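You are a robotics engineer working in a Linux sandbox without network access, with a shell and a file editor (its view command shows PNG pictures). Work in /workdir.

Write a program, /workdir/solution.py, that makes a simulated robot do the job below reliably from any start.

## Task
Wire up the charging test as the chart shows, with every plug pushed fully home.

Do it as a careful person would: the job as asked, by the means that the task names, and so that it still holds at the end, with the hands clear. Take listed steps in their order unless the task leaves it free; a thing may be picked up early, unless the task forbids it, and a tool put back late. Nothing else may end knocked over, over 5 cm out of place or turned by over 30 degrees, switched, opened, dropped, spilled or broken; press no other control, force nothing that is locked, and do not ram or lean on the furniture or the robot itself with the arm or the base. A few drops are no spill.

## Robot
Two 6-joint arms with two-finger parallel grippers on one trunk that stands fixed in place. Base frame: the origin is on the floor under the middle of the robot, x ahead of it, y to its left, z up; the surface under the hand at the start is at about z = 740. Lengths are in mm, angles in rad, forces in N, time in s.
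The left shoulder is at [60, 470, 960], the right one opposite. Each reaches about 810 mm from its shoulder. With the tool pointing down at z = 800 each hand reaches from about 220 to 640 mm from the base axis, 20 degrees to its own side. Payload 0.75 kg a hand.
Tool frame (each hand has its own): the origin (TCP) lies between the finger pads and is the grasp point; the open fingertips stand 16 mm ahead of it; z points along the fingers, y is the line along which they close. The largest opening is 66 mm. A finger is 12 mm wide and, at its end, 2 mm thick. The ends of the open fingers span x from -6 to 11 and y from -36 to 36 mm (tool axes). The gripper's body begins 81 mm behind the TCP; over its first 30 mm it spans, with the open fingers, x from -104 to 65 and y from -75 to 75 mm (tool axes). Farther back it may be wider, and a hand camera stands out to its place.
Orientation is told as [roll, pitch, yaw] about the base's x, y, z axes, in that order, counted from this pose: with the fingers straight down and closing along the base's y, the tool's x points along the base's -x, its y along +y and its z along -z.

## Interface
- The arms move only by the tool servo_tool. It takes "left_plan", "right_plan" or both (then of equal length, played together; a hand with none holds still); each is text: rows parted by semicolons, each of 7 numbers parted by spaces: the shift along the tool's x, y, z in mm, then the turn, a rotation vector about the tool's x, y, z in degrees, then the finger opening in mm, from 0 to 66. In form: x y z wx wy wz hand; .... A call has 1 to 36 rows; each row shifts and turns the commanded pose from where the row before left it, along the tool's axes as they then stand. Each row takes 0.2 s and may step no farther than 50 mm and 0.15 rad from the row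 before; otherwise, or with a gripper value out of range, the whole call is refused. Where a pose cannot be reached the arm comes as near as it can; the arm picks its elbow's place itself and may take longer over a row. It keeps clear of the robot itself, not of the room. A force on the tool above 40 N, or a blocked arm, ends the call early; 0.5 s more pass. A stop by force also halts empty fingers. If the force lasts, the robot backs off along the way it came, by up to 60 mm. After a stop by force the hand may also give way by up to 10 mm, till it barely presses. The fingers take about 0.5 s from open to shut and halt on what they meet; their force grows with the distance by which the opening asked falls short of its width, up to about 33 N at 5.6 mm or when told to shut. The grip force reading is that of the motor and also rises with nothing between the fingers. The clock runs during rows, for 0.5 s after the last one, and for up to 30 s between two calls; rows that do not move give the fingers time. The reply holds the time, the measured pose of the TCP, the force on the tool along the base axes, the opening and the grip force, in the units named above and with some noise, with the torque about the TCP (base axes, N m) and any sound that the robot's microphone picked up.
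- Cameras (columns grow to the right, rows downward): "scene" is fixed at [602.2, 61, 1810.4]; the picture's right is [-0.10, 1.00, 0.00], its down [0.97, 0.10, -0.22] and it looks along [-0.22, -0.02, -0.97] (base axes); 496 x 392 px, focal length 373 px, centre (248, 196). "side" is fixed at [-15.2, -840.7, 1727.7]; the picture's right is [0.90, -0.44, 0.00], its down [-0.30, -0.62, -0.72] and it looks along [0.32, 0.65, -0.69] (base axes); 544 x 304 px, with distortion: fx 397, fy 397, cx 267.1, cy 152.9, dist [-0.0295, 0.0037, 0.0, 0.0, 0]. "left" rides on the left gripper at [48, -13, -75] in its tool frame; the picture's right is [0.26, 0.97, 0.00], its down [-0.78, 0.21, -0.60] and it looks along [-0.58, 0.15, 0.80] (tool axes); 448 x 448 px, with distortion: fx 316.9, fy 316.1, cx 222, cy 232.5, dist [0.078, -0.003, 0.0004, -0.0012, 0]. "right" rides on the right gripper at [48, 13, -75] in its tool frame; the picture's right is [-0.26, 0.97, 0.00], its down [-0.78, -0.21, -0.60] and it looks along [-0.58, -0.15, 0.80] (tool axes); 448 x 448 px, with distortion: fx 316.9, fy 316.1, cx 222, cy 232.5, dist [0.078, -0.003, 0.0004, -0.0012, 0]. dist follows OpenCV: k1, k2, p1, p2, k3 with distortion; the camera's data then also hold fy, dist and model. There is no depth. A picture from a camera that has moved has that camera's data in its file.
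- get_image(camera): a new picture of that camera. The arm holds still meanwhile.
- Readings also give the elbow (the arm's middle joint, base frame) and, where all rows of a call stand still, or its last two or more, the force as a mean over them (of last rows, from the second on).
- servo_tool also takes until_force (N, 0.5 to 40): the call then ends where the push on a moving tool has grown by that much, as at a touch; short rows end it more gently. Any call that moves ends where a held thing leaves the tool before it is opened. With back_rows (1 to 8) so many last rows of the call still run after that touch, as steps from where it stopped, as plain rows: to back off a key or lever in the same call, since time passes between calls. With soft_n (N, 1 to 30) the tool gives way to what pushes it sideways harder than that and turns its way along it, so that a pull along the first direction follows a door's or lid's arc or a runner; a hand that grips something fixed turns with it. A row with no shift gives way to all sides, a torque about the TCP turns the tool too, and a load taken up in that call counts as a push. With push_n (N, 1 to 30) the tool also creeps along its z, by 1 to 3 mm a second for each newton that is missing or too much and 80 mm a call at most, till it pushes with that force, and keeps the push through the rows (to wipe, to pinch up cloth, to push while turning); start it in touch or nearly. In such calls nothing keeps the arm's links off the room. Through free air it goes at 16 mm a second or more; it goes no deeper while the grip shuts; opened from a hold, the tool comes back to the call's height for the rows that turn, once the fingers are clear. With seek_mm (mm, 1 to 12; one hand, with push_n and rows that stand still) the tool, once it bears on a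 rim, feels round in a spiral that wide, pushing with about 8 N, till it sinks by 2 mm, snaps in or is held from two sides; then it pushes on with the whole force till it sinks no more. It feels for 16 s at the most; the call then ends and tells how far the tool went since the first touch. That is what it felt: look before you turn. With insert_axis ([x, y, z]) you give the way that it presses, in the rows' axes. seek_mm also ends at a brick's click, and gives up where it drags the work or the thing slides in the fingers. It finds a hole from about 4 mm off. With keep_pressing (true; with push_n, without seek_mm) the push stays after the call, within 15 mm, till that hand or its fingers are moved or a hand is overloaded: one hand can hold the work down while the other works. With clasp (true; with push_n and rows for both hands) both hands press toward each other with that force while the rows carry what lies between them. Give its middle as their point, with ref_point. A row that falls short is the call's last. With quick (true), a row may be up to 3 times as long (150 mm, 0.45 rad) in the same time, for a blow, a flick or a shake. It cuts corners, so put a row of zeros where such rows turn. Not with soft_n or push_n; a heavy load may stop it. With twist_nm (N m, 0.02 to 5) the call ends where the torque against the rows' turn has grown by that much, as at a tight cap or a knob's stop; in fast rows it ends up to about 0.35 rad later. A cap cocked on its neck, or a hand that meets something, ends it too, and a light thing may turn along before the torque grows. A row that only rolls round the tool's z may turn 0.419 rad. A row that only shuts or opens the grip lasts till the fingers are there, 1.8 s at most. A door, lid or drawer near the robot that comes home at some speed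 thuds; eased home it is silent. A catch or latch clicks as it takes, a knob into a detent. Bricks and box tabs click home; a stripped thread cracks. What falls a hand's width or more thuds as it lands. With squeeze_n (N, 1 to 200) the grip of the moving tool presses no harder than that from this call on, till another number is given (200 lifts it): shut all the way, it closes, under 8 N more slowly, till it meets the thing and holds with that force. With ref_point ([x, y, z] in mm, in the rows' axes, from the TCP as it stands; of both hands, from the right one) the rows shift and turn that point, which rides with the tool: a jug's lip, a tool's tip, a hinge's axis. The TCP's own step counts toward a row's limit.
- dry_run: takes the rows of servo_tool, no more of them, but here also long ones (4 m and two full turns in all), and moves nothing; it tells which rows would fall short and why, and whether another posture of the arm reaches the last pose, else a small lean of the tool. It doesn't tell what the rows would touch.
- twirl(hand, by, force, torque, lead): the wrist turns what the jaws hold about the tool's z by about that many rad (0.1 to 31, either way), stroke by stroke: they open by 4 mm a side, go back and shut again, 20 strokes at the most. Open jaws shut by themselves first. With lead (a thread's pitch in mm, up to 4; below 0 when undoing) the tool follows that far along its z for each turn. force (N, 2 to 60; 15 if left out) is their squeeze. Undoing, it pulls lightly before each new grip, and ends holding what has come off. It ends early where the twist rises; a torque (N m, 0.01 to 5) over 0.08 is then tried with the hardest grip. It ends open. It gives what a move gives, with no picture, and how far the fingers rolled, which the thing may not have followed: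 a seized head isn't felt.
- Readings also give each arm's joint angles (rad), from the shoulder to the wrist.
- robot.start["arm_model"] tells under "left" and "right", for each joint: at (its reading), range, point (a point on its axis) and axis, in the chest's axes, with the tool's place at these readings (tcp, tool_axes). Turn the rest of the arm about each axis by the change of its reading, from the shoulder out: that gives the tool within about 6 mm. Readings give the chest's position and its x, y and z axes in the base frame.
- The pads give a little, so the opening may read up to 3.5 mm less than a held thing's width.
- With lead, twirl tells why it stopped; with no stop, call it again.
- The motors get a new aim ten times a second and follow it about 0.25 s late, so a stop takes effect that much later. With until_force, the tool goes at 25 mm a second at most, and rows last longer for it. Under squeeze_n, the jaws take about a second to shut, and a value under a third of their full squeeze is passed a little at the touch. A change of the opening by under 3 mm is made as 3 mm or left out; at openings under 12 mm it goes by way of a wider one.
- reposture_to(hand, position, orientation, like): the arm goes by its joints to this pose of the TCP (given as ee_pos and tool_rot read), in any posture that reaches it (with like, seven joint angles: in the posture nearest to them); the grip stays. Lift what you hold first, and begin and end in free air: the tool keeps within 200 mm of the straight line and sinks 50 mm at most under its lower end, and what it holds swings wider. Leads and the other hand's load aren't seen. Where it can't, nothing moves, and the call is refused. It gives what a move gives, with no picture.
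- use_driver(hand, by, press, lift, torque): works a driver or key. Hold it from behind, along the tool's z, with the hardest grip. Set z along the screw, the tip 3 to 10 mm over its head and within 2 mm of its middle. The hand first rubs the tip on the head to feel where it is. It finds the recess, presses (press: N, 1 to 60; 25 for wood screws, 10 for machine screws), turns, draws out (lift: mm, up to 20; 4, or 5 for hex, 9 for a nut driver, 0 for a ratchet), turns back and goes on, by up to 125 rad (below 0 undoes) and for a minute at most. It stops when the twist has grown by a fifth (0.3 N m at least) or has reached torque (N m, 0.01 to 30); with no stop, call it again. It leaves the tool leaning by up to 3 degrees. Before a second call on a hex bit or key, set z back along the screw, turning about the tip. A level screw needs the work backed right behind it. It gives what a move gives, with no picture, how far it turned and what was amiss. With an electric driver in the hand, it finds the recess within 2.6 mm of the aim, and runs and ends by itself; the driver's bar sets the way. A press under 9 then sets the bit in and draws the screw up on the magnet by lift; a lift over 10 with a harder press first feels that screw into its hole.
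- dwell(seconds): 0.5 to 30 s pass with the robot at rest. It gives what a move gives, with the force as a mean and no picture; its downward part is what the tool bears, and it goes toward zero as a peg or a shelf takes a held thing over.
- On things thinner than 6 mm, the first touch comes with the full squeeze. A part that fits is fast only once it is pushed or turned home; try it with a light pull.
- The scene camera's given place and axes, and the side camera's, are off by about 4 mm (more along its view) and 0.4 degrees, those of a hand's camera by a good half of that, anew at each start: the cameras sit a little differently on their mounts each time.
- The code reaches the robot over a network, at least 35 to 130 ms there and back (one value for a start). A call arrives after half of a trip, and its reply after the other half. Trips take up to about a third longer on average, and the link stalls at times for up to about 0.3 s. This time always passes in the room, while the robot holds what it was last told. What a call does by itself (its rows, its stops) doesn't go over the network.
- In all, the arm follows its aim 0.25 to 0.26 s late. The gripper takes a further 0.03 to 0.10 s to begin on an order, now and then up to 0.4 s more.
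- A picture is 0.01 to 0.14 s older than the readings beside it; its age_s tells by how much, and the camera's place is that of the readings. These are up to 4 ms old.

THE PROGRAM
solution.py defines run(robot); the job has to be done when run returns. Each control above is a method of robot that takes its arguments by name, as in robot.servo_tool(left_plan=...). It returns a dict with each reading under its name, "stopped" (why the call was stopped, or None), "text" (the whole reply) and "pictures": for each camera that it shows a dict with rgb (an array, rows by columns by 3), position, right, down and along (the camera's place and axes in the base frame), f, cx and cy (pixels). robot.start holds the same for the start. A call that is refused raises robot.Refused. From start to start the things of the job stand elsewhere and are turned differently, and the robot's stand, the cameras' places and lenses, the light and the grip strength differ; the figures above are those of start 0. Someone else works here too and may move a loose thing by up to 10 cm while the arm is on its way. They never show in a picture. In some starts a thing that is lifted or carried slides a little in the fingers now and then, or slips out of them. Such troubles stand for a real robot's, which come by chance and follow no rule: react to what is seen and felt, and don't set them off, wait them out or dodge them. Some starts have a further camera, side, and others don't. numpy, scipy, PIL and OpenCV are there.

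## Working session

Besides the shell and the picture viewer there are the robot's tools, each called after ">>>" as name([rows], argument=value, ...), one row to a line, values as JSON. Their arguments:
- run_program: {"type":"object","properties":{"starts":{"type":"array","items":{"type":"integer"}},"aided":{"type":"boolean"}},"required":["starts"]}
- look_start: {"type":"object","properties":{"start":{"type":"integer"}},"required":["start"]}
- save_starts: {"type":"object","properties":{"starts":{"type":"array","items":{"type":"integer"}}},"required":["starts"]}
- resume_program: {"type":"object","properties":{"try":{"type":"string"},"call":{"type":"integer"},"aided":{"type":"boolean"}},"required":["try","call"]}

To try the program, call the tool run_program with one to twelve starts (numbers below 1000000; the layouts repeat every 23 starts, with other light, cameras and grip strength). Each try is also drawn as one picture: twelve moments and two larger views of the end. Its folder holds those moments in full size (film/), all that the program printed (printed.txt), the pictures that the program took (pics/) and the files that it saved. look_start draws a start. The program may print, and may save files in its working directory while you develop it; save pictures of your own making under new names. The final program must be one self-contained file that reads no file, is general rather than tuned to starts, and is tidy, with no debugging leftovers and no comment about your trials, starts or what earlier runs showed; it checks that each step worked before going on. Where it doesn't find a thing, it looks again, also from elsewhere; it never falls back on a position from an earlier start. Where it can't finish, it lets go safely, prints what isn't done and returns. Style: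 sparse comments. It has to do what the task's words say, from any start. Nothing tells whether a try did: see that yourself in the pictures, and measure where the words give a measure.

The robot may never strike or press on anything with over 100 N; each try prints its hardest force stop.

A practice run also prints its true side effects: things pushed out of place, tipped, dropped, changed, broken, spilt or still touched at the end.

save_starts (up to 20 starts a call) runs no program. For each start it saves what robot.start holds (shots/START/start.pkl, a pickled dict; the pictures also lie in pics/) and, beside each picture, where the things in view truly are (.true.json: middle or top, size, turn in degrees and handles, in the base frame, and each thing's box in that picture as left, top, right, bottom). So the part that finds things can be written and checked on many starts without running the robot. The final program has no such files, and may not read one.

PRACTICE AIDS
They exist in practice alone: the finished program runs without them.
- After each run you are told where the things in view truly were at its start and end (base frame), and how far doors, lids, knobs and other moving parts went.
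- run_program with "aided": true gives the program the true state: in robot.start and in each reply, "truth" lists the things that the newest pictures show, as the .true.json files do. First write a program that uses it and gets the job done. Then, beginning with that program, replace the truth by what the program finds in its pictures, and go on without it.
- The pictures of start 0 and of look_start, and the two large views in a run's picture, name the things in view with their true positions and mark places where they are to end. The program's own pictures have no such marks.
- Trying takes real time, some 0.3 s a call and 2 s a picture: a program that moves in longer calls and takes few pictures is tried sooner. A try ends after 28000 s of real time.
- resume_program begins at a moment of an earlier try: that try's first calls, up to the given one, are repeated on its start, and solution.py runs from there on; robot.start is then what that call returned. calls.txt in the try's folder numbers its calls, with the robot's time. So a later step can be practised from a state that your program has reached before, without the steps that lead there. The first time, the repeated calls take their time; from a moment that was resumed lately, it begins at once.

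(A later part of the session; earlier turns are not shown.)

```bash
cd /workdir && sed -n 115,215p src/b_view.py; sed -n 1,135p src/c_arm.py
```

```text
    outline(pose) gives points, tangents and colour steps; doubt is the covariance of the given pose.
    Returns the pose, its covariance and the share of the outline that was found.
    """
    first, prior = pose, np.linalg.inv(doubt)
    for reach in reaches:
        points, tangents, steps = outline(pose)
        uv, normals = view.edges(points, tangents)
        ok = view.shows(uv)
        if ok.sum() < 6:
            return first, doubt, 0.0
        offset, weight = view.seek(uv[ok], normals[ok], steps[ok], reach, image)
        pull = np.einsum("nk,nkj->nj", normals[ok], view.slopes(points[ok]))
        J, error = np.c_[pull, np.cross(points[ok] - pose[0], pull)], offset
        for _ in range(4):
            w = robust(weight, error, reach + 1) / noise ** 2
            H = J.T @ (J * w[:, None]) + prior
            d = np.linalg.solve(H, J.T @ (w * offset) - prior @ gap(pose, first))
            error = offset - J @ d
        pose = nudged(pose, d)
    return pose, np.linalg.inv(H), float(((np.abs(error) < 1.0) & (weight > 0.2)).mean())


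def finger_outline(width):
    points, tangents = [], []
    for side in (1, -1):
        corners = (FINGER + EY * width / 2) * [1, side, 1]
        for a, b, count in ((0, 1, 14), (2, 3, 8), (3, 4, 14)):
            points += [corners[a] + u * (corners[b] - corners[a]) for u in np.linspace(0.15, 0.85, count)]
            tangents += [unit(corners[b] - corners[a]) * side] * count
    return np.array(points), np.array(tangents)


def finger_solids(width):
    whole = np.r_[FINGER[1:4], [[19.5, 26, -40], [-22, 5.5, -42], [-22, 26, -42], [22, 5, -40]]]
    return [(whole + EY * width / 2) * [1, side, 1] for side in (1, -1)]


def find_mount(view, mount, width):
    """The hand camera's pose in the tool frame, from where it sees the fingers."""
    points, tangents = finger_outline(width)
    steps = np.tile(DARK, (len(points), 1))
    view.pose = mount
    uv, normals = view.edges(points, tangents)
    goal = view.slide(uv, normals, steps, 40, zooms=np.arange(0.88, 1.13, 0.015))
    shift = np.zeros(3)
    for _ in range(3):
        error = goal - view.project(points + shift)
        shift += np.linalg.lstsq(view.slopes(points + shift).reshape(-1, 3), error.ravel(), rcond=None)[0]
    pose, _, share = fit_pose(view, lambda p: ((points - PINCH) @ p[1].T + p[0], tangents @ p[1].T, steps),
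                              (PINCH + shift, np.eye(3)), np.diag(spread(3, 0.25) ** 2), (5, 3, 2, 2))
    return chain(shifted(inverse(pose), PINCH), mount), share


def orange(image):
    return np.minimum(image[..., 0] - image[..., 1], 1.3 * (image[..., 1] - image[..., 2]))


def plug_corners(kind, pose, grow=0.0):
    signs = np.array(list(itertools.product((-1, 1), repeat=3)))
    return (signs * (PLUGS[kind][0] + grow)) @ pose[1].T + pose[0]


def plug_outline(view, kind, pose):
    """Points along the silhouette of a plug's body, with tangents such that the normals point inward."""
    half, radii, _ = PLUGS[kind]
    eye, points, tangents = (view.pose[0] - pose[0]) @ pose[1], [], []
    for axis, sa, sb in itertools.product(range(3), (-1, 1), (-1, 1)):
        a, b, t, radius = (axis + 1) % 3, (axis + 2) % 3, np.eye(3)[axis], radii[axis > 0]
        core, span = half - radius, half[axis] - (radii[0] if axis else 1.5)
        if (sa * eye[a] > core[a]) != (sb * eye[b] > core[b]):
            p = core * (sa * np.eye(3)[a] + sb * np.eye(3)[b])
            t = t * np.sign(np.cross(p - eye, t) @ p)
            for u in np.linspace(-span, span, (16, 14, 4)[axis]):
                points.append(p + radius * unit(np.cross(p - eye, t)) + u * t)
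                tangents.append(t)
    points, tangents = np.array(points), np.array(tangents)
    stub = np.array([[[-half[0] - 8, -3.6, -3.6], [-half[0] - 0.1, 3.6, 3.6]], [[-half[0] - 30, -3, -5], [-half[0] - 8, 3, 2]]])
    ok = ~hidden(points, eye, stub)
    return points[ok] @ pose[1].T + pose[0], tangents[ok] @ pose[1].T


def fit_plug(view, kind, pose, doubt, reaches, search=0):
    image = -view.soft.mean(2, keepdims=True) if kind == "round" else np.clip(orange(view.soft), 0, None)[..., None]
    image = np.dstack([image, view.soft.max(2), view.soft.max(2)])

    def outline(pose):
        points, tangents = plug_outline(view, kind, pose)
        return points, tangents, np.tile(EX, (len(points), 1))

    if search:
        points, tangents, steps = outline(pose)
        uv, normals = view.edges(points, tangents)
        goal = view.slide(uv, normals, steps, search, rolls=np.radians([-12, -6, 0, 6, 12]), image=image)
        J = view.slopes(points)
        J = np.concatenate([J, np.cross((points - pose[0])[:, None], J)], 2).reshape(-1, 6)
        pose = nudged(pose, np.linalg.solve(J.T @ J / 10 + np.linalg.inv(doubt), J.T @ (goal - uv).ravel() / 10))
    return fit_pose(view, outline, pose, doubt, reaches, image)


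# ---------------------------------------------------------------- the robot

BENCH_Z, DECK_X, CRUISE, OPEN = 740.0, 170.0, 135.0, 66.0
BODY = np.array(list(itertools.product(np.linspace(-104, 65, 7), np.linspace(-75, 75, 9), (-81, -111))))
FINGER_HULL = np.array([a + (b - a) * u for solid in finger_solids(0.4)
                        for a, b in itertools.combinations(solid, 2) for u in (0, 0.25, 0.5, 0.75)])


def raised(pose):
    return at_height(pose, max(pose[0][2], CRUISE))


class Linkage:
    """Kinematics of one arm in the base frame: two links and a ball wrist."""
    JOINTS = [0, 1, 3, 4, 5, 6]

    def __init__(self, model, chest):
        at, points, axes, self.limits = (np.array(model[k])[self.JOINTS] for k in ("at", "point", "axis", "range"))
        self.shoulder, self.spin = chest + points[1], np.sign(axes[0, 2])
        self.axes = np.array([self.spin * EZ, EY, EY, self.spin * EZ, EY, self.spin * EZ])
        self.links = np.zeros((6, 3))
        self.links[1] = (points[2] - points[1]) @ turn(self.spin * at[0]) @ rod(EY * at[1]) * [1, 0, 1]
        self.links[[2, 4], 2] = norm(points[4] - points[2]), norm(model["tcp"] - points[4])

    def unfold(self, q):
        p, R, points, axes = self.shoulder, np.eye(3), [], []
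        for axis, link, angle in zip(self.axes, self.links, q):
            points.append(p)
            axes.append(R @ axis)
            R = R @ rod(axis * angle)
            p = p + R @ link
        return (p, R), np.array(points), np.array(axes)

    def forward(self, q):
        return self.unfold(q)[0]

    def levers(self, q):
        pose, points, axes = self.unfold(q)
        return np.cross(axes, pose[0] - points)

    def weight(self, q):
        """A measure of the torque that the arm's own weight puts on each joint."""
        (_, R), points, axes = self.unfold(q)
        masses = np.array([points[1:3].mean(0), points[[2, 4]].mean(0), points[4] + 80 * R[:, 2]])
        borne = np.arange(3) >= np.array([0, 0, 1, 2, 2, 2])[:, None]
        return (np.cross(axes[:, None], masses - points[:, None])[..., 2] * borne) @ [1, 1, 1.5] / 1000

    def postures(self, pose):
        """The joint angles that reach the pose, with the wrist bent either way."""
        upper, fore, hand = norm(self.links[[1, 2, 4]])
        w = pose[0] - hand * pose[1][:, 2] - self.shoulder
        bend = math.atan2(self.links[1, 0], self.links[1, 2])
        elbow = math.acos(np.clip((w @ w - upper ** 2 - fore ** 2) / (2 * upper * fore), -1, 1))
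        swing = math.atan2(w[1], w[0])
        dip = math.atan2(norm(w[:2]), w[2]) - math.atan2(fore * math.sin(elbow), upper + fore * math.cos(elbow))
        M = (turn(swing) @ rod(EY * (dip + elbow))).T @ pose[1]
        q = np.array([swing, dip - bend, elbow + bend, math.atan2(M[1, 2], M[0, 2]),
                      math.acos(np.clip(M[2, 2], -1, 1)), math.atan2(M[2, 1], -M[2, 0])])
        q[[0, 3, 5]] *= self.spin
        return [q, wrap(q * [1, 1, 1, 1, -1, 1] + [0, 0, 0, math.pi, 0, math.pi])]

    def room(self, q):
        """How far a posture is from joint limits, a stretched elbow and a straight wrist."""
        return min((q - self.limits[:, 0]).min(), (self.limits[:, 1] - q).min(), q[2] - 0.35, abs(q[4]) - 0.04)


class Arm:
    """Moves one arm along true poses, leading each joint by its friction."""
    # per joint: sag by weight, friction without and by weight, and the scatter of where it stops
    SAG, PLAY, LOADED, SCATTER = np.array([[0, 17.8, 17.7, 79, 35, 0], [4.7, 2.6, 5.5, 3, 1.4, 5.9],
                                           [0, 9.4, 6.2, 5, 23, 0], [3.8, 2.8, 5.2, 9.4, 3.4, 10.7]]) / 1000
    STIFFNESS = np.array([80.0, 225.0, 225.0, 47.0, 78.0, 10.0])

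    def __init__(self, cell, name, start):
        self.cell, self.name, self.side = cell, name, 1 if name == "left" else -1
        self.links, self.q = Linkage(start["arm_model"][name], np.array(start["chest position"])), np.zeros(6)
        self.read(start)
        self.opening = min(self.width, OPEN)
        self.restart()
        self.mount = chain(inverse(self.links.forward(self.q)), View(start["pictures"][name]).given)

    def read(self, reply):
        get = lambda key: np.array(reply[f"{self.name}_{key}"], float)
        pose = get("ee_pos"), Rotation.from_euler("xyz", get("tool_rot")).as_matrix() @ TOOL_DOWN
        angles = get("joint angles")[Linkage.JOINTS]
        before, self.q = self.q, min(self.links.postures(pose), key=lambda q: norm(q - angles))
        self.width, self.force = float(get("width")), get("contact_force")
        return np.abs(self.q - before).max()

    def restart(self, aim=None):
        """Takes up the robot's commanded posture: the given one, or else the one it has sagged from."""
        self.aim = self.q + self.SAG * self.links.weight(self.q) if aim is None else aim
        self.load, self.bias, self.doubt = np.zeros(6), np.zeros(6), np.full(6, 0.008 if aim is None else 0.0015) ** 2

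    def friction(self, q):
        """The middle and half the width of the band in which a joint's aim may lie without moving it."""
        weight = self.links.weight(q)
        return q + self.bias + self.SAG * weight, self.PLAY + self.LOADED * np.abs(weight)

    def pose(self):
        return self.cell.belief.tool(self, self.q)

    def postures(self, pose):
        return self.cell.belief.postures(self, pose)

    def give(self):
        """How the tool yields to a force along x, per mm along x."""
        levers = self.links.levers(self.q) @ self.cell.belief.bench()[1]
        way = levers.T @ (levers[:, 0] / self.STIFFNESS)
        return way / way[0]

    def line(self, poses, step=35.0, q=None):
        """Joint angles along straight lines through the poses."""
        q = self.q if q is None else q
        here, path = self.cell.belief.tool(self, q), []
        for pose in poses:
            d = gap(pose, here)
            count = max(1, math.ceil(max(norm(d[:3]) / step, norm(d[3:]) / 0.11)))
            for i in range(1, count + 1):
                q = q + wrap(self.postures(nudged(here, d * i / count))[int(q[4] < 0)] - q)
                path.append(q)
            here = pose
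        return path

    def ease(self, poses, q=None):
        """The least room that the joints have on the straight way through the poses."""
        path = [self.q if q is None else q, *self.line(poses, 25.0, q)]
        return min(*map(self.links.room, path[1:]), (0.9 - np.abs(np.diff(path, axis=0)).max()) / 2)

    def move(self, *poses, step=35.0, rest=0, push=0.0, ramp=0, learn=True):
        """Follows the poses. Over ramp more rows the tool builds up a push in N along x, or first drops it."""
        start, path = self.q, self.line(poses, step)
        load = self.links.levers(path[-1]) @ self.cell.belief.bench()[1][:, 0] * push / self.STIFFNESS / 1000
```

```bash
cd /workdir && cat src/e_hand.py
```

```text
# ---------------------------------------------------------------- handling plugs

LIFT, HOIST, STAND_OFF, CORD = 62.0, 355.0, 28.0, 4.0
AIMS = pairs(0, 0, 0, 0, 0, 1, 0, -1, 1.2, 0, -1.2, 0, 0, 2, 0, -2, 0, 0, 2.2, 0.5, -2.2, 0.5, 0, 0)


class Grasp:
    """The tool's pose in the level frame of a plug that it pinches, on the body or so many steps down the cord.

    A plug that stands on its side is rolled by an angle as it is laid down, so that it falls flat.
    """

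    def __init__(self, plug, tilt, flip=0, along=-2.0, space=7.0, steps=0, roll=0.0):
        R = lean(tilt, math.pi * flip)
        self.pose = np.array([along, 0, 3.9 * abs(math.sin(math.radians(tilt))) - 2.7]) - R @ PINCH, R
        self.plug, self.steps, self.width = plug, steps, CORD if steps else plug.across()
        self.opening, self.roll, self.style, self.mess = self.width + 2 * space, roll, (tilt, flip, steps), 0.0
        self.cost = max(0.08 * (40 - tilt), 0.2 * (tilt - 40)) + flip + 0.15 * abs(along + 2) + 0.3 * (7 - space)
        if steps:
            self.cost += 0.15 * steps + (3 if plug.upright() else 7)
            dx, dy, _ = plug.cord[steps - 2] - plug.cord[steps + 2]
            spot = np.r_[plug.cord[steps, :2], 3.3], turn(math.atan2(dy, dx))
            self.pose = chain(inverse(plug.level()), chain(spot, self.pose))
        self.how = tilt, flip, along, space, steps  #D

    def tool(self):
        return chain(self.plug.level(), self.pose)

    def among(self, surroundings):
        self.mess = surroundings.in_jaws(self.tool(), self.width, self.opening)
        self.cost += 1.5 * self.mess

    def headroom(self, pose):
        """How high the plug may be raised over a pose without tugging at its other end; None if it is too far off."""
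        mate, reach = self.plug.mate, 225 - 2.3 * self.steps
        if not (mate and mate.socket):
            return math.inf
        then, now = (norm(placed(PINCH, chain(p, self.pose))[:2] - mate.tail()[:2]) for p in (pose, self.plug.level()))
        return max(LIFT, SOCKET_Z + math.sqrt(max(reach ** 2 - then ** 2, 0))) if then < max(now + 1, reach) else None

    def fits(self, arm, pose=None):
        """Whether the arm has room to hold the plug so at a pose, by default where it lies."""
        tool = chain(pose or self.plug.level(), self.pose)
        return max(map(arm.links.room, arm.postures(tool))) > 0.06 and arm.cell.clear(arm, tool, self.opening, self.plug.socket)


class Landing:
    """How the hanging end of a hoisted lead comes to lie as the held end is brought down to a pose.

    It is let down behind that pose, on the side to which the cord curls, and then tips over flat.
    """

    def __init__(self, kind, pose, side, back, aside):
        self.aim = placed(np.array([-back, side * aside, 0]), pose)
        place = placed(np.array([-0.9 * back - 8, side * (0.85 * aside - 8), 0]), pose)
        yaw = side * math.radians(10 + 0.42 * back + 0.35 * max(70 - aside, 0))
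        self.plug = Plug(kind, (np.r_[place[:2], PLUGS[kind][0][2]], pose[1] @ turn(yaw)))


class Way:
    """One arm's way to take a plug, slide it out and bring it to a goal, with the wrist bent to one side."""

    def __init__(self, arm, grasp, bend, out, goal):
        self.arm, self.grasp, self.bend, self.out, self.cost = arm, grasp, bend, out, math.inf
        self.goal = goal[0] + EZ * 2.5 * abs(grasp.roll), goal[1] @ rod(EX * grasp.roll)
        self.before = shifted(self.goal, -EX * (STAND_OFF + 3) * (goal[0][2] > 20))
        start, lifted = backed(grasp.tool(), 40), self.tools(out, at_height(out, LIFT))
        self.posture = arm.postures(raised(start))[bend]
        ease = self.ease(self.tools(at_height(self.before, LIFT), self.goal))
        ease = ease > 0.06 and min(ease, self.ease([raised(start), start, grasp.tool(), *lifted]))
        if ease > 0.06 and all(grasp.headroom(pose) and grasp.fits(arm, shifted(pose, EZ * z))
                               for z in (0, 15, 30) for pose in (self.goal, out)):
            self.cost = grasp.cost + 20 * max(0, 0.25 - ease)

    def tools(self, *poses):
        return [chain(pose, self.grasp.pose) for pose in poses]

    def ease(self, tools):
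        postures = [self.arm.postures(tool)[self.bend] for tool in tools]
        room = min(map(self.arm.links.room, postures))
        return room if room < 0.06 else min(room, self.arm.ease(tools[1:], postures[0]))

    def carries(self):
        """Routes that keep the cord off the bench as far as its length allows."""
        for top in (150, 105, LIFT):
            yield [at_height(pose, min(top, self.grasp.headroom(self.goal if i else pose))) for i, pose in enumerate((self.out, self.before))]

    def hoists(self, landing):
        """Routes that raise the lead till it hangs, if possible over its other end, and let it down again."""
        x, y, _ = self.grasp.plug.mate.pose[0]
        for share, pitch, yaw in itertools.product((1, 0.6, 0), (0, 0.5), (0, -0.45, 0.45)):
            R = turn(yaw * self.arm.side)
            places = landing.aim[:2] + np.outer([share, 0], [min(x, -130), y] - landing.aim[:2])
            tops = [(np.r_[place, HOIST + 45 * pitch] + R[:, 0] * (55 - 28 * pitch), R @ rod(-EY * pitch)) for place in places]
            yield [*tops, at_height(self.before, 40)]

    def route(self, landing=None):
        """The poses through the air on the first route that the arm can follow, or None."""
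        routes = self.hoists(landing) if landing else self.carries()
        return next((via for via in routes if self.ease(self.tools(at_height(self.out, LIFT), *via, self.goal)) > 0.06), None)


def holders(cell, grasps):
    """The arms and grasps that can take a plug where it lies, the best first."""
    return [(arm, grasp) for grasp in sorted(grasps, key=lambda grasp: grasp.cost) for arm in cell.arms.values() if grasp.fits(arm)]


def find_ways(options, goal, outs=None):
    """A way for each arm, style of grasp and bend of the wrist, the cheapest first; outs are (cost, pose) to lift from."""
    found, done = [], set()
    for arm, grasp in options:
        if (arm, grasp.style) not in done and grasp.headroom(goal) and grasp.fits(arm, goal):
            done.add((arm, grasp.style))
            for bend in (0, 1):
                for extra, out in outs or [(0, grasp.plug.level())]:
                    way = Way(arm, grasp, bend, out, goal)
                    if way.cost < math.inf:
                        way.cost += extra / (1 + grasp.steps / 8)
                        found.append(way)
                        break
    return sorted(found, key=lambda way: way.cost)


def ways_out(plug, surroundings):
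    """Poses to slide a plug to before it is lifted, with a cost for what lies over it there."""
    start, outs = plug.level(), []
    for slide in [0 * EX] + [-unit(start[1][:, 0] + EX * k) * far for k in (0, 1.5) for far in (28, 50, 75)]:
        pose = shifted(start, slide + EZ * 2 * slide.any())
        outs.append((0.6 * surroundings.over(plug, pose) + 0.04 * norm(slide), pose))
    return sorted(outs, key=lambda out: out[0])


class Hold:
    """A plug in a hand; held is its pose in the tool frame."""

    def __init__(self, arm, grasp, held):
        self.cell, self.arm, self.plug, self.width, self.held = arm.cell, arm, grasp.plug, grasp.width, held
        self.reach, self.pops, self.trail = self.plug.half[0] + self.plug.nose, self.cell.pops, []

    def pose(self):
        return chain(self.arm.pose(), self.held)

    def tool(self, pose):
        return chain(pose, inverse(self.held))

    def lost(self):
        return self.arm.width < self.width - 4.5

    def move(self, *poses, **how):
        reply = self.arm.move(*map(self.tool, poses), **how)
        if self.lost():
            raise Trouble("the plug slipped out of the fingers")
        return reply

    def carry(self, *poses, step, rest=1):
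        self.move(*poses, step=step, rest=rest)
        if self.cell.pops > self.pops:
            raise Trouble("another plug was pulled out")
        self.trail += poses

    def look(self, mm=0.0, degrees=()):
        """Finds where the hand is against the devices and, within that play, how the plug lies in the fingers."""
        view, pose = self.cell.frame(self.arm, self.cell.picture(self.arm.name)), self.pose()
        if mm:
            pose = self.refit(view, pose, spread(mm, degrees))
            self.held = chain(inverse(self.arm.pose()), pose)
        view.cover(plug_corners(self.plug.kind, pose), 3)
        self.cell.absorb(view, self.arm)

    def refit(self, view, before, play):
        """The plug's pose within the play or, if that fits badly, after it has rolled or slid in the fingers."""
        R, black = np.kron(np.eye(2), before[1]), self.plug.kind == "round"
        rolls = [0] if black else math.atan(self.held[1][1, 2] / self.held[1][1, 1]) + np.array([0, -0.2, 0.2])

        def fit(sigma, reaches, rolls):
            fits = [fit_plug(view, self.plug.kind, (before[0], before[1] @ rod(EX * roll)), R @ np.diag(sigma ** 2) @ R.T, reaches)
                    for roll in rolls]
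            return max(fits, key=lambda fit: fit[2] - 0.07 * (fit is not fits[0]))[::2]

        pose, share = fit(play, (6, 4, 3, 2, 2), [0])
        log("   hand %.2f" % share, show(gap(pose, before)), "w", self.arm.width)  #D
        if share < 0.85 and not black:
            rolled = fit(spread(0.6, [3, 2, 1.5]), (10, 6, 4, 3, 2, 2), rolls)
            log("   rolled %.2f" % rolled[1], show(gap(rolled[0], before)))  #D
            if rolled[1] > share + 0.1:
                pose, share = rolled
        if share < 0.7:
            slid = fit(spread([4, 0.5, 2], [3, 8, 2]), (22, 14, 8, 4, 2, 2), rolls)
            log("   wide %.2f" % slid[1], show(gap(slid[0], before)))  #D
            if slid[1] > max(share + 0.2, 0.85 if black and share > 0.35 else 0.55):
                pose, share = slid
        snap(view, "hand", [plug_outline(view, self.plug.kind, pose)[0]])  #D
        if share < 0.35:
            raise Trouble("the plug cannot be made out in the fingers")
        return pose

    def facing(self, socket, depth, aside=np.zeros(3)):
        """The plug's pose with its tip that deep in a socket."""
        return chain(self.cell.belief.socket(socket), (EX * (depth - self.reach) + aside, np.eye(3)))

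    def tip(self, socket):
        """Where the tip is in the socket's frame."""
        return chain(inverse(self.cell.belief.socket(socket)), chain(self.pose(), (EX * self.reach, np.eye(3))))[0]

    def back_phone(self, socket, aside):
        """Slides a phone that sits forward in its cradle against the back stop."""
        belief, part = self.cell.belief, SOCKETS[socket][2]
        if part and belief.phones()[part - 1, 0] < -2:
            log("back phone", belief.phones()[part - 1])  #D
            self.move(self.facing(socket, -4, aside))
            self.move(self.facing(socket, 0, aside), step=1.5, push=3, ramp=2)
            belief.x[1 + 3 * part] = 0
            belief.loosen(part, [1.5, 0.5, 0.005])
            self.move(self.facing(socket, 0, aside), step=2.5, push=5, ramp=2)
            log("backed", self.tip(socket))  #D
            self.move(self.facing(socket, -7), step=4, ramp=2)
            self.look()

    def touch(self, socket, aside, depths):
        """Lines the tip up just before the socket and goes on, without a push, till it is held back."""
        tip = placed(EX * self.reach, self.held)
        self.arm.settle(self.tool(self.facing(socket, -3.5, aside)), tip, 0.7, 3, (0.25, 1, 1))
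        log("  lined", self.tip(socket) - aside)  #D
        for depth in depths:
            self.move(self.facing(socket, depth, aside), step=1.2, learn=False)
            log("  touch", depth, self.tip(socket) - aside, self.arm.force)  #D
            if self.tip(socket)[0] - aside[0] < depth - 0.8:
                break

    def rock(self, socket, force):
        """Rolls a stuck plug a little each way under the push; tells whether it then goes on."""
        depth, R = self.tip(socket)[0], self.pose()[1]
        for roll in (0.06, 0.12, -0.06, -0.12):
            self.move((self.pose()[0] + EX * 0.8, R @ rod(EX * roll)), push=force)
            log("   rock", roll, self.tip(socket), self.arm.force, show(gap(self.pose(), (EX, R)))[3:])  #D
            if self.tip(socket)[0] > depth + 1.2:
                return True
        return False

    def press(self, socket, inside=False, doubt=False):
        """Pushes harder for as long as the plug goes in; tells whether it seems to be home."""
        snaps, depths, rocked = self.cell.snaps, [], self.plug.kind == "round"
        for force in (10, 15, 19, 23, 27, 31):
            stopped = self.move(shifted(self.pose(), EX * 0.8), push=force, ramp=3 if force == 10 else 2)["stopped"]
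            depths.append(self.tip(socket)[0])
            log("   press", force, self.tip(socket), self.arm.force)  #D
            if stopped or self.cell.snaps > snaps:
                break
            if force >= 19 and not inside and depths[-1] < depths[-2] + 0.45:
                begun = depths[-1] > depths[0] + 0.06 * force - 0.25
                if not rocked and (begun or doubt):
                    rocked, begun = True, self.rock(socket, force) or begun
                if not begun or self.cell.snaps > snaps:
                    break
        return self.cell.snaps > snaps or depths[-1] > max(depths[0] + 4, self.plug.nose - 1)

    def relax(self):
        if self.arm.load.any():
            self.arm.move(self.arm.pose(), ramp=4)

    def insert(self, socket):
        """Sets the tip on the socket and pushes the plug home; after a miss it backs off and aims anew.

        Pictures tell least about the plug's distance from the camera; the depth at which a miss ends makes up for that.
        """
        beyond, snaps, black = 0.0, self.cell.snaps, self.plug.kind == "round"
        for attempt, aim in enumerate(AIMS):
            if not attempt or black:
                self.move(self.facing(socket, -STAND_OFF), step=25, rest=1)
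                self.look(0.5, [1, 2, 1])
            self.move(self.facing(socket, -15), self.facing(socket, -7), step=8)
            self.look(0.3 * (not black), [0.5, 1.5, 0.5])
            tool = self.tool(self.facing(socket, self.plug.nose - 2 + beyond))
            if self.arm.ease([tool]) < 0.02 or not self.cell.clear(self.arm, tool, self.width, socket):
                raise Trouble("the plug sits askew in the fingers")
            sight = placed(EX * self.reach, self.pose()) - self.cell.belief.camera(self.arm)[0]
            aside = np.clip(0.7 * beyond * sight / sight[0], -2.5, 2.5) * [0, 1, 1]
            aside += [beyond, aim[0] - 0.4 + 1.1 * self.arm.give()[1], aim[1] + 0.4]
            self.back_phone(socket, aside)
            self.touch(socket, aside, (1.7, 4, 6.5) if attempt else (2, 4.5, 7))
            log("  tap aim", aside)  #D
            if self.cell.snaps > snaps or self.press(socket, doubt=attempt % 2):
                return
            beyond += (np.clip(self.tip(socket)[0] - 1.3, -4, 7) - beyond) / (attempt + 1) ** 0.5
            self.relax()
            if self.cell.snaps > snaps:
                return
        self.move(self.facing(socket, -STAND_OFF), step=8)
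        raise Trouble("the plug does not go in")

    def pull(self):
        """Pulls the plug out of its socket."""
        for force in (12, 15, 18, 22, 27):
            self.move(shifted(self.pose(), -EX * 2), push=-force, ramp=2)
            if self.cell.pops > self.pops or self.tip(self.plug.socket)[0] < -3:
                self.cell.seated.discard(self.plug.socket)
                self.move(self.facing(self.plug.socket, -STAND_OFF), step=12, ramp=2)
                self.pops = self.cell.pops
                return
        self.release()
        raise Trouble("the plug does not come out")

    def release(self):
        """Drops the push, opens the fingers and draws them back."""
        self.relax()
        self.arm.grip(self.width + 11)
        self.arm.move(backed(self.arm.pose(), 36), step=12, rest=1)

    def lay(self, pose):
        self.move(shifted(pose, EZ * 8), step=20)
        self.move(shifted(pose, EZ * 1.5), step=3)
        self.release()


def pinch(arm, grasp):
    """Closes in along the fingers on a plug that has just been seen, and shuts them."""
    cell, plug, take = arm.cell, grasp.plug, grasp.tool()
    arm.settle(backed(take, 13), within=1.8, tries=3)
    arm.move(shifted(take, EZ * 2.5), step=3)
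    arm.settle(shifted(take, EZ * 2.5), within=1.4, tries=2, axes=(1, 1, 0.4))
    arm.move(take, step=1.3, learn=False)
    if placed(PINCH, arm.pose())[2] > placed(PINCH, take)[2] + 1.2 and arm.force[2] < 9:
        arm.move(shifted(take, -EZ * 0.7), learn=False)
    miss, held = np.abs(placed(PINCH, chain(inverse(take), arm.pose())) - PINCH), inverse(grasp.pose)
    if norm(miss * [1, 0.8, 1]) > 5:
        raise Trouble("the fingers did not come down around the plug")
    if not grasp.steps:
        view, R = cell.frame(arm, cell.picture(arm.name)), np.kron(np.eye(2), plug.level()[1])
        doubt = R @ np.diag(spread([1.2, 1.2, 0.7], [1, 0.5, 2]) ** 2) @ R.T
        pose, _, share = fit_plug(view, plug.kind, plug.pose, doubt, (7, 4, 3, 2, 2))
        log("  at miss %.1f share %.2f" % (norm(miss), share), show(gap(pose, plug.pose)), show(gap(arm.pose(), take)), arm.force)  #D
        snap(view, "at", [plug_outline(view, plug.kind, pose)[0]])  #D
        if share < 0.3:
            raise Trouble("the plug is not between the fingers")
        place, R = chain(inverse(arm.pose()), (pose[0], turn(heading(pose[1]))))
        held = place * [1, 0, 1], rod(EY * unrod(R @ held[1].T)[1]) @ held[1]
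    arm.grip(0)
    log("  width", arm.width, grasp.width)  #D
    return Hold(arm, grasp, held)
```

```bash
cd /workdir && cat src/f_job.py
```

```text
# ---------------------------------------------------------------- the job

EXTRA_MOVE = 5.0
Move = collections.namedtuple("Move", "cost way via landing socket home")


def twisted(link):
    """Whether a lead's ends have to change sides for this link, which puts a loop into its cord."""
    return SOCKETS[link[0]][1] < SOCKETS[link[1]][1]


def hazard(plug, link):
    """How much a finished link's hanging cord would be in the way of taking a plug."""
    ys, (x, y, _) = np.array([SOCKETS[socket][1] for socket in link]), plug.pose[0] - 5 * plug.pose[1][:, 0]
    half = np.ptp(ys) / 2 + 6
    depth = 135 - 0.47 * half
    near = norm(oval(-28, ys.mean(), depth, half, 25, 90, 270) - [x, y]).min()
    inside = norm([min(x + 28, 0) / depth, (y - ys.mean()) / half]) < 1
    return max(math.exp(-(near / 30) ** 2), 0.8 * inside) + (x > -65 and np.abs(ys - y).min() < 35)


def strain(plug, socket, mate):
    """How likely a lead is to roll a loose end over, because its ends lie the wrong way round."""
    crossing = mate.pose[0][1] - plug.pose[0][1] + 45 * (heading(mate.pose[1]) - heading(plug.pose[1]))
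    return (np.clip(50 + crossing * (1 - 2 * LINKS[socket].index(socket)), 0, 160) / 36) ** 2


def schedule(leads, links):
    """For each lead and link that may come first: the least tangling to be expected if they do."""
    places = [np.mean([plug.pose[0][1] for plug in lead]) for lead in leads]
    middles = [np.mean([SOCKETS[socket][1] for socket in link]) for link in links]
    lateness = [twisted(link) * abs(SOCKETS[link[0]][1] - SOCKETS[link[1]][1]) for link in links]

    def trouble(i, k, loose, empty):
        buried = [[hazard(plug, links[k]) for plug in leads[j]] for j in loose]
        return ((places[i] - middles[k]) / 200) ** 2 + 3 * sum(lateness[m] < lateness[k] for m in empty) + \
            sum(0.6 * sum(ends) + 2.5 * min(ends) for ends in buried)

    @functools.lru_cache(None)
    def options(loose, empty):
        return [(min(options(loose - {i}, empty - {k}), default=[0])[0] + trouble(i, k, loose - {i}, empty - {k}), i, k)
                for i, k in itertools.product(loose, empty) if leads[i][0].kind == SOCKETS[links[k][0]][0]]

    return sorted(options(frozenset(range(len(leads))), frozenset(range(len(links)))))


class Planner:
    """Weighs up the moves of one plug: into its socket, or first to a better place on the bench.

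    A lead that is loose at both ends is hoisted clear of the others and let down on a free place.
    """

    def __init__(self, job, plug, socket, cost=0.0):
        self.job, self.cell, self.plug, self.socket, self.cost = job, job.cell, plug, socket, cost
        self.other = next(other for other in LINKS[socket] if other != socket)
        self.finished = [link for link in CHART if set(link) <= self.cell.seated]
        self.surroundings = Surroundings(job.survey, plug, [self.cell.plug_in(s) for s in self.cell.seated if s != plug.socket])
        self.outs = [(0, shifted(plug.pose, -EX * (STAND_OFF + plug.nose)))] if plug.socket else ways_out(plug, self.surroundings)
        self.litter = job.survey.litter(plug, not plug.mate.socket)

    def before(self, socket):
        return shifted(self.cell.plug_in(socket).pose, -EX * 6)

    def crowding(self, plug):
        """What it costs to take a plug from this place later, for the things around it."""
        x, y, _ = place = plug.pose[0] - 5 * plug.pose[1][:, 0]
        return 0.025 * self.litter[Layer.index(place)] + 5 * max((hazard(plug, link) for link in self.finished), default=0) + \
            3 * sum(math.exp(-(norm(place - spoilt) / 30) ** 2) for spoilt in self.job.spoilt) + 99 * (x < -235 or not -470 < y < 400)

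    def stranding(self, plug, socket, turning):
        """What it costs to bring a plug to its socket from about this place, for the arms' reach."""
        costs = []
        for dy, yaw in itertools.product((-18, 18), {-turning, turning}):
            lying = Plug(plug.kind, nudged(plug.pose, np.array([0, dy, 0, 0, 0, yaw])))
            ways = find_ways(holders(self.cell, [Grasp(lying, tilt) for tilt in (48, 40, 24)]), self.before(socket))
            costs.append(next((way.cost for way in ways if way.route()), 2 * EXTRA_MOVE))
        return np.mean(costs)

    def landings(self, way, home):
        """Places for the lead's other end, the cheapest first, apart from reach."""
        if self.plug.mate.socket:
            return [(0.0, None)]
        side = 1 if self.plug.curl() < 3 * LINKS[self.socket].index(self.socket) - 1.5 else -1
        found = []
        for back, aside in itertools.product((50, 80, 110, 140, 170), (40, 70, 100, 135, 170)):
            landing = Landing(self.plug.mate.kind, (way.before[0], turn(heading(way.before[1]))), side, back, aside)
            cost = self.crowding(landing.plug) + 6 * math.exp(-(aside / 60) ** 2 - (back / 120) ** 2)
            found.append((cost * (1 if home else 0.4) + 0.004 * norm([back - 100, aside - 110]), landing))
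        return sorted(found, key=lambda option: option[0])

    def holders(self, grasps):
        for grasp in grasps:
            grasp.among(self.surroundings)
            grasp.cost += 4 * sum(norm(grasp.tool()[0] - place) < 6 for place in self.job.botched)
        return holders(self.cell, grasps)

    def cheapest(self, options, goal, home, cost, limit):
        """The cheapest move to a goal, if it stays under the limit."""
        best, ways = None, find_ways([option for option in options if cost + option[1].cost < limit], goal, self.outs)
        for extra, landing in self.landings(ways[0], home) if ways else ():
            way, via = next(((way, via) for way in ways if cost + extra + way.cost < limit and (via := way.route(landing))), (None, None))
            if way and landing and home:
                extra += self.stranding(landing.plug, self.other, 0.2)
            if way and cost + extra + way.cost < limit:
                limit = cost + extra + way.cost
                best = Move(limit, way, via, landing, self.socket, home)
        return best

    def direct(self, limit):
        """The best move that plugs in now."""
        grasps = [Grasp(self.plug, tilt, 0, along, space) for tilt, along, space
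                  in itertools.product((48, 40, 32, 24, 15), (-8, -5, -2, 1, 4), (7, 4.5)) if self.plug.upright()]
        into_phone = SOCKETS[self.socket][2] > 0 and not self.plug.mate.socket
        cost = self.cost + 3 * self.job.tries[self.socket, True] + into_phone
        return self.cheapest(self.holders(grasps), self.before(self.socket), True, cost, limit)

    def spots(self):
        """Places on the bench for the plug, with what they cost apart from reach."""
        plug, mate = self.plug, self.plug.mate
        yaws = (0, -0.6, 0.6, -1.2, 1.2)[:5 if mate.socket else 3]
        for x, y, yaw in itertools.product(range(-80, -221 if mate.socket else -141, -20), range(-420, 421, 30), yaws):
            spot = Plug(plug.kind, (np.array([x, y, plug.half[2]]), turn(yaw)))
            cost = 0.003 * norm(spot.pose[0] - self.before(self.socket)[0])
            if not mate.socket:
                yield cost + self.crowding(spot) + 0.6 * abs(yaw), spot
            elif norm(spot.pose[0] - plug.pose[0]) > 35 and norm(spot.tail() - mate.tail()) < 215:
                yield cost + self.crowding(spot) + strain(spot, self.socket, mate) + 0.3 * abs(wrap(yaw - heading(plug.pose[1]))), spot

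    def staged(self, limit):
        """The best move that lays the plug down elsewhere."""
        plug, shifts = self.plug, self.job.tries[self.socket, False]
        base, best = self.cost + EXTRA_MOVE + 3 * shifts + 3 * (not plug.mate.socket), None
        if base + 1 >= limit:
            return None
        roll = 0 if plug.upright() else (0.6, -0.6)[shifts % 2]
        grasps = [Grasp(plug, *how, roll=roll) for how in itertools.product((40, 24, 10, -10), (0, 1), (-9, -2, 5), (7, 4.5))]
        grasps += [Grasp(plug, tilt, flip, 0, 5.5, steps) for tilt, flip, steps
                   in itertools.product((40, 20, 0), (0, 1), range(6, 40, 3))]
        options = self.holders(grasps)[:36]
        for cost, spot in sorted(self.spots(), key=lambda option: option[0])[:200 if options else 0]:
            if base + cost + options[0][1].cost < limit:
                cost += base + self.stranding(spot, self.socket, 0)
                best = self.cheapest(options, at_height(spot.pose, plug.pose[0][2]), False, cost, limit) or best
                limit = best.cost if best else limit
        return best


class Job:
    def __init__(self, robot):
        self.cell, self.hold, self.survey, self.link = Cell(robot), None, None, None
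        self.stations, self.memory, self.tried, self.straightened = {}, Memory(), set(), set()
        self.failures, self.tries, self.botched, self.spoilt = collections.Counter(), collections.Counter(), [], []

    def calibrate(self):
        """Finds the cameras on the hands, the devices, and how each arm's readings are off."""
        cell = self.cell
        views = {name: View(picture) for name, picture in cell.robot.start["pictures"].items()}
        for attempt in range(4):
            fits = {name: find_mount(views[name], cell.arms[name].mount, cell.arms[name].width) for name in HANDS}
            for name, (mount, share) in fits.items():
                if share > 0.7:
                    cell.arms[name].mount = mount
            for name, view in views.items():
                view.pose = view.given
            cameras = HANDS if attempt == 2 else set(views) - set(HANDS)
            score, row = max((find_row(views[name], BENCH_Z) for name in cameras), key=lambda found: found[0])
            log("mounts", [f[1] for f in fits.values()], "row", score, row)  #D
            if score > 0.2 and min(share for _, share in fits.values()) > 0.7:
                cell.belief = Belief(row)
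                for name, arm in cell.arms.items():
                    cell.belief.absorb(cell.frame(arm, views[name]), arm)
                if all(map(self.calibrate_arm, cell.arms.values())):
                    return
            cell.belief = Belief([0, 0, BENCH_Z, 0])
            for arm in cell.arms.values():
                arm.opening = OPEN
                arm.travel((np.array([300, (330 - 50 * attempt) * arm.side, 260]), lean(0, -0.15 * attempt * arm.side)))
            views = {name: cell.picture(name) for name in views}
        raise Trouble("the devices were not found")

    def calibrate_arm(self, arm):
        cell, good = self.cell, 0
        cell.take_turn(arm)
        arm.opening = OPEN
        for x, y, z, tilt, yaw in ((-170, 180, 180, 10, 0), (-120, 130, 90, 35, -0.4), (-110, 260, 80, 30, 0.2)):
            pose = np.array([x, y * arm.side, z]), lean(tilt, yaw * arm.side)
            arm.travel(pose, arm.postures(pose)[0])
            good += cell.absorb(cell.frame(arm, cell.picture(arm.name)), arm) > 0.6
        log("calibrated", arm.name, good, cell.belief.x[:13], np.degrees(cell.belief.x[cell.belief.OFFSET[arm.name]]))  #D
        return good >= 2

    def look_around(self, height, span=()):
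        """Surveys the bench from above, all of it or only around a span of y, and checks the plugs that are in."""
        cell, views = self.cell, []
        if height not in self.stations:
            self.stations[height] = choose_stations(cell, height)
        for arm, pose, y in sorted(self.stations[height], key=lambda station: station[0] is not cell.active):
            if not span or min(span) - 130 < y < max(span) + 130:
                cell.take_turn(arm)
                arm.opening = OPEN
                arm.travel(pose, arm.postures(pose)[0])
                views.append(cell.look(arm))
        self.survey = Survey([Layer(view, cell.solids()) for view in views])
        for socket in sorted(self.tried):
            if not span or min(span) - 45 < SOCKETS[socket][1] < max(span) + 45:
                self.check(socket, views)

    def inspect(self, view, socket):
        """The plug that a picture shows in a socket, how far it stands out, and its skew in degrees; or None."""
        plug = self.cell.plug_in(socket)
        size, pivot = view.focal[0] / norm(plug.pose[0] - view.pose[0]), np.eye(6)
        pivot[1, 5], pivot[2, 4] = -plug.half[0], plug.half[0]
        doubt = pivot @ np.diag(spread([4, 0.5, 0.4], [1, 1.5, 3]) ** 2) @ pivot.T
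        pose, _, share = fit_plug(view, plug.kind, plug.pose, doubt, (5, 4, 3, 2, 2), int(4 + 4 * size))
        score, axis = contrast(view, plug.kind, pose), pose[1][:, 0]
        out, *aside = self.cell.belief.socket(socket)[0] - pose[0] - axis * plug.half[0]
        skew = math.degrees(norm(axis - plug.pose[1][:, 0]))
        log("  gap", socket, "%.2f %.2f out %.1f skew %.0f" % (share, score, out, skew), np.array(aside))  #D
        self.fitted = pose  #D
        if share > 0.45 and score > 0.3 and norm(aside) < 2.5 and out < plug.nose + 2:
            return Plug(plug.kind, (pose[0], plug.pose[1]), socket=socket), out, skew

    def check(self, socket, views):
        """Has a close look at a socket unless these pictures plainly show it as it is thought to be."""
        corners, seated = plug_corners(SOCKETS[socket][0], self.cell.plug_in(socket).pose, 2), socket in self.cell.seated
        views = sorted(views, key=lambda view: -sharpness(view, corners).min())[:3]
        sightings = filter(None, (self.inspect(view, socket) for view in views if sharpness(view, corners).min() > 0.4))
        limit = 20 if socket in self.straightened else 6
        if seated != any(not seated or out < 2 and skew < limit for _, out, skew in sightings):
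            plug = self.cell.plug_in(socket)
            log("REVISIT", socket)  #D
            for way in find_ways(holders(self.cell, [Grasp(plug, tilt, space=5.5) for tilt in (40, 32, 24, 15)]), plug.pose)[:1]:
                self.approach(way, 36)
                self.verify(way, socket)

    def verify(self, way, socket, heard=False):
        """With the open hand just behind a socket: notes whether its plug is home, and presses it in if not."""
        cell, grasp = self.cell, way.grasp
        for attempt in range(4):
            view = cell.look(way.arm)
            sighting = self.inspect(view, socket)
            snap(view, "after", [plug_outline(view, SOCKETS[socket][0], self.fitted)[0]])  #D
            if not (sighting or heard):
                break
            grasp.plug, out, skew = sighting or (grasp.plug, 0, 0)
            if out < 2 + 1.2 * heard and (skew < 5 or socket in self.straightened):
                cell.seated.add(socket)
                return
            log("REPRESS", socket, attempt)  #D
            cell.seated.discard(socket)
            self.straightened.add(socket)
            self.hold, snaps = pinch(way.arm, grasp), cell.snaps
            if attempt < 2:
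                self.hold.move(self.hold.facing(socket, grasp.plug.nose - out), push=10, ramp=3)
                self.hold.press(socket, inside=True)
            else:
                self.hold.insert(socket)
            heard = cell.snaps > snaps
            self.let_go()
        if socket in cell.seated or attempt:
            cell.seated.discard(socket)
            self.link = LINKS[socket]
            raise Trouble(f"the plug is not in {socket}")

    def find_leads(self, links):
        """The leads of the same colours as those of these links that are not yet wired at both ends."""
        cell, found = self.cell, []
        for kinds in sorted({tuple(SOCKETS[socket][0] for socket in link) for link in links}):
            alike = [link for link in self.open_links() if SOCKETS[link[0]][0] == kinds[0]]
            seated = [cell.plug_in(socket) for link in alike for socket in link if socket in cell.seated]
            found += self.survey.leads(kinds, len(alike), seated, self.memory)
        self.memory.keep(found)
        return found

    def first_end(self):
        """The best move that begins a link."""
        links = self.open_links()
        leads = [(b, a) if a.kind == b.kind and a.curl() < b.curl() else (a, b) for a, b, _ in self.find_leads(links)]
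        plans, best = sorted((cost + 0.6 * self.failures[links[k]], i, k) for cost, i, k in schedule(leads, links)), None
        log("plan", [(round(float(c), 1), int(leads[i][0].pose[0][1]), links[k][0]) for c, i, k in plans[:4]])  #D
        ends = [(plug, socket, cost - plans[0][0]) for cost, i, k in plans[:4] for plug, socket in zip(leads[i], links[k]) if plug.score]
        for (weigh, least), (plug, socket, cost) in itertools.product(((Planner.direct, 0.3), (Planner.staged, 2 * EXTRA_MOVE)), ends):
            if not best or cost + least < best.cost:
                best = weigh(Planner(self, plug, socket, cost), best.cost if best else 60) or best
                log("   option", weigh.__name__, socket, plug.pose[0], best and round(best.cost, 1))  #D
        return best

    def second_end(self):
        """The best move that goes on with a link; if its loose end gives too much trouble, the link is begun anew."""
        first, socket = sorted(self.link, key=lambda socket: socket not in self.cell.seated)
        a, b, margin = next(lead for lead in self.find_leads([self.link]) if first in (lead[0].socket, lead[1].socket))
        plug, failures, best = a if b.socket else b, self.failures[self.link], None
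        if plug.score and (margin > 8 or failures > 1):
            planner = Planner(self, plug, socket)
            best = planner.direct(60) if margin > max(8 - failures, 4) else None
            log("   option direct", best and round(best.cost, 1))  #D
            best = planner.staged(best.cost if best else 60) or best
        if failures and not SOCKETS[first][2]:
            self.spoilt.append(self.memory.laid.get(first, plug.pose[0]))
            best = Planner(self, plug.mate, first, 22 - 4 * failures).direct(best.cost if best else 60) or best
        return best

    def choose(self):
        begun = [link for link in self.open_links() if set(link) & self.cell.seated]
        self.link = min(begun, key=self.failures.__getitem__, default=None)
        move = self.second_end() if begun else self.first_end()
        if not move:
            raise Trouble("no plug was found that can be taken")
        self.link = LINKS[move.socket]
        return move

    def approach(self, way, distance):
        self.cell.take_turn(way.arm)
        way.arm.opening = way.grasp.opening
        way.arm.travel(backed(way.grasp.tool(), distance), way.posture)

    def pick(self, way):
        """Takes a plug from the bench, slides it clear and lifts it."""
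        arm, grasp, plug = way.arm, way.grasp, way.grasp.plug
        log("pick", arm.name, plug.kind, plug.pose[0], round(math.degrees(heading(plug.pose[1]))), grasp.how, "mess %.1f cost %.1f" % (grasp.mess, way.cost), "out", way.out[0] - plug.pose[0], way.posture)  #D
        self.botched.append(grasp.tool()[0])
        self.approach(way, 40)
        view = self.cell.look(arm)
        if not grasp.steps:
            seen = grasp.plug = identify(view, plug.kind, plug.pose[0], heading(plug.pose[1]), 4, 25)
            log("  above %.2f" % seen.score, seen.upright(), show(gap(seen.pose, plug.pose)))  #D
            snap(view, "above", [plug_outline(view, plug.kind, seen.pose)[0]])  #D
            if seen.score < 0.4 or norm(seen.pose[0] - plug.pose[0]) > 12 or seen.upright() != plug.upright():
                self.memory.closer.append((plug, seen if seen.score > 0.6 and seen.near(plug) else Plug(plug.kind, plug.pose, 0.1)))
                raise Trouble("the plug does not lie where it was seen")
        if grasp.steps: snap(view, "above", [plug.cord[:40], [grasp.tool()[0] + grasp.tool()[1] @ PINCH]])  #D
        self.memory.closer.clear()
        hold = self.hold = pinch(arm, grasp)
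        if not grasp.steps and abs(arm.width + 1.1 - grasp.width) > 1.6:
            self.let_go()
            raise Trouble("the fingers did not shut on the plug alone")
        if plug.upright() and not grasp.steps:
            hold.look(0.7, [2, 0.5, 2])
        out = shifted(hold.pose(), way.out[0] - plug.pose[0])
        hold.carry(out, at_height(out, LIFT), step=14)
        self.botched.clear()

    def unplug(self, way):
        """Takes a plug out of its socket again and lifts it."""
        log("UNPLUG", way.grasp.plug.socket)  #D
        self.approach(way, 36)
        self.cell.look(way.arm)
        hold = pinch(way.arm, way.grasp)
        hold.pull()
        self.hold, self.failures[self.link] = hold, 0
        hold.carry(at_height(way.out, LIFT), step=14)
        for socket in self.link:
            self.tries[socket, True] = self.tries[socket, False] = 0

    def fetch(self, move):
        """Plugs one plug in, or else moves it to a better place."""
        cell, way, socket, plug = self.cell, move.way, move.socket, move.way.grasp.plug
        log("=====" if move.home else "STAGE", socket, way.goal[0], round(heading(way.goal[1]), 1), "cost %.1f" % move.cost, move.landing and (move.landing.plug.pose[0], round(math.degrees(heading(move.landing.plug.pose[1])))), [p[0] for p in move.via])  #D
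        self.tries[socket, move.home] += 1
        (self.unplug if plug.socket else self.pick)(way)
        self.hold.carry(move.via[0], step=25)
        if move.landing:
            self.hold.carry(move.via[1], step=15, rest=8)
            self.memory.laid[socket] = move.landing.plug.pose[0]
        self.hold.carry(move.via[-1], step=20)
        if not move.home:
            self.hold.lay(way.goal)
            plug.pose, self.hold, self.tries[socket, True] = way.goal, None, 0
            self.failures[self.link] += self.tries[socket, False] > 1
            if plug.mate.socket:
                self.memory.laid[plug.mate.socket] = plug.pose[0]
            return
        snaps = cell.snaps
        self.tried.add(socket)
        self.hold.insert(socket)
        self.let_go()
        plug.pose = cell.plug_in(socket).pose
        self.straightened.discard(socket)
        cell.seated.add(socket)
        self.verify(way, socket, cell.snaps > snaps)
        self.tries[socket, True] = self.tries[socket, False] = self.failures[self.link] = 0
        log("SEATED", socket)  #D

    def let_go(self):
        hold, self.hold = self.hold, None
        hold.release()

    def recover(self):
        """Lays down whatever is held and draws the fingers back; the end of a begun link goes back the way it came."""
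        hold, self.hold = self.hold, None
        if hold and hold.pose()[0][2] > 15 and not hold.lost():
            place, R = hold.pose()
            spot = np.array([min(place[0], -110), place[1], hold.plug.half[2]]), turn(heading(R))
            route = [spot, at_height(spot, LIFT), at_height(spot, place[2])]
            if hold.trail and set(self.link) & self.cell.seated:
                route = hold.trail
            try:
                hold.move(*route[:0:-1], step=15, ramp=3)
                return hold.lay(route[0])
            except Trouble:
                pass
        if hold:
            hold.release()

    def open_links(self):
        return [link for link in CHART if not set(link) <= self.cell.seated]

    def work(self):
        self.calibrate()
        span, setbacks = (), 0
        for _ in range(60):
            if _ > 22: break  #D
            if setbacks > 20:
                break
            try:
                self.look_around((240, 200, 275)[setbacks % 3], span)
                if not self.open_links():
                    break
                pops, move = self.cell.pops, self.choose()
                self.fetch(move)
                begun = move.home and move.landing and self.cell.pops == pops
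                span = (SOCKETS[move.socket][1], move.landing.plug.pose[0][1]) if begun else ()
            except (Trouble, self.cell.robot.Refused) as trouble:
                log("TROUBLE", trouble)  #D
                span, setbacks = (), setbacks + 1
                self.failures[self.link] += 1
                self.recover()
                if setbacks > 7: break  #D


def run(robot):
    job = Job(robot)
    for step in (job.work, job.recover, *(arm.park for arm in job.cell.arms.values())):
        try:
            step()
        except (Trouble, robot.Refused) as trouble:
            print("Stopped:", trouble)
    for link in job.open_links():
        print("Not done: %s to %s" % link)
```

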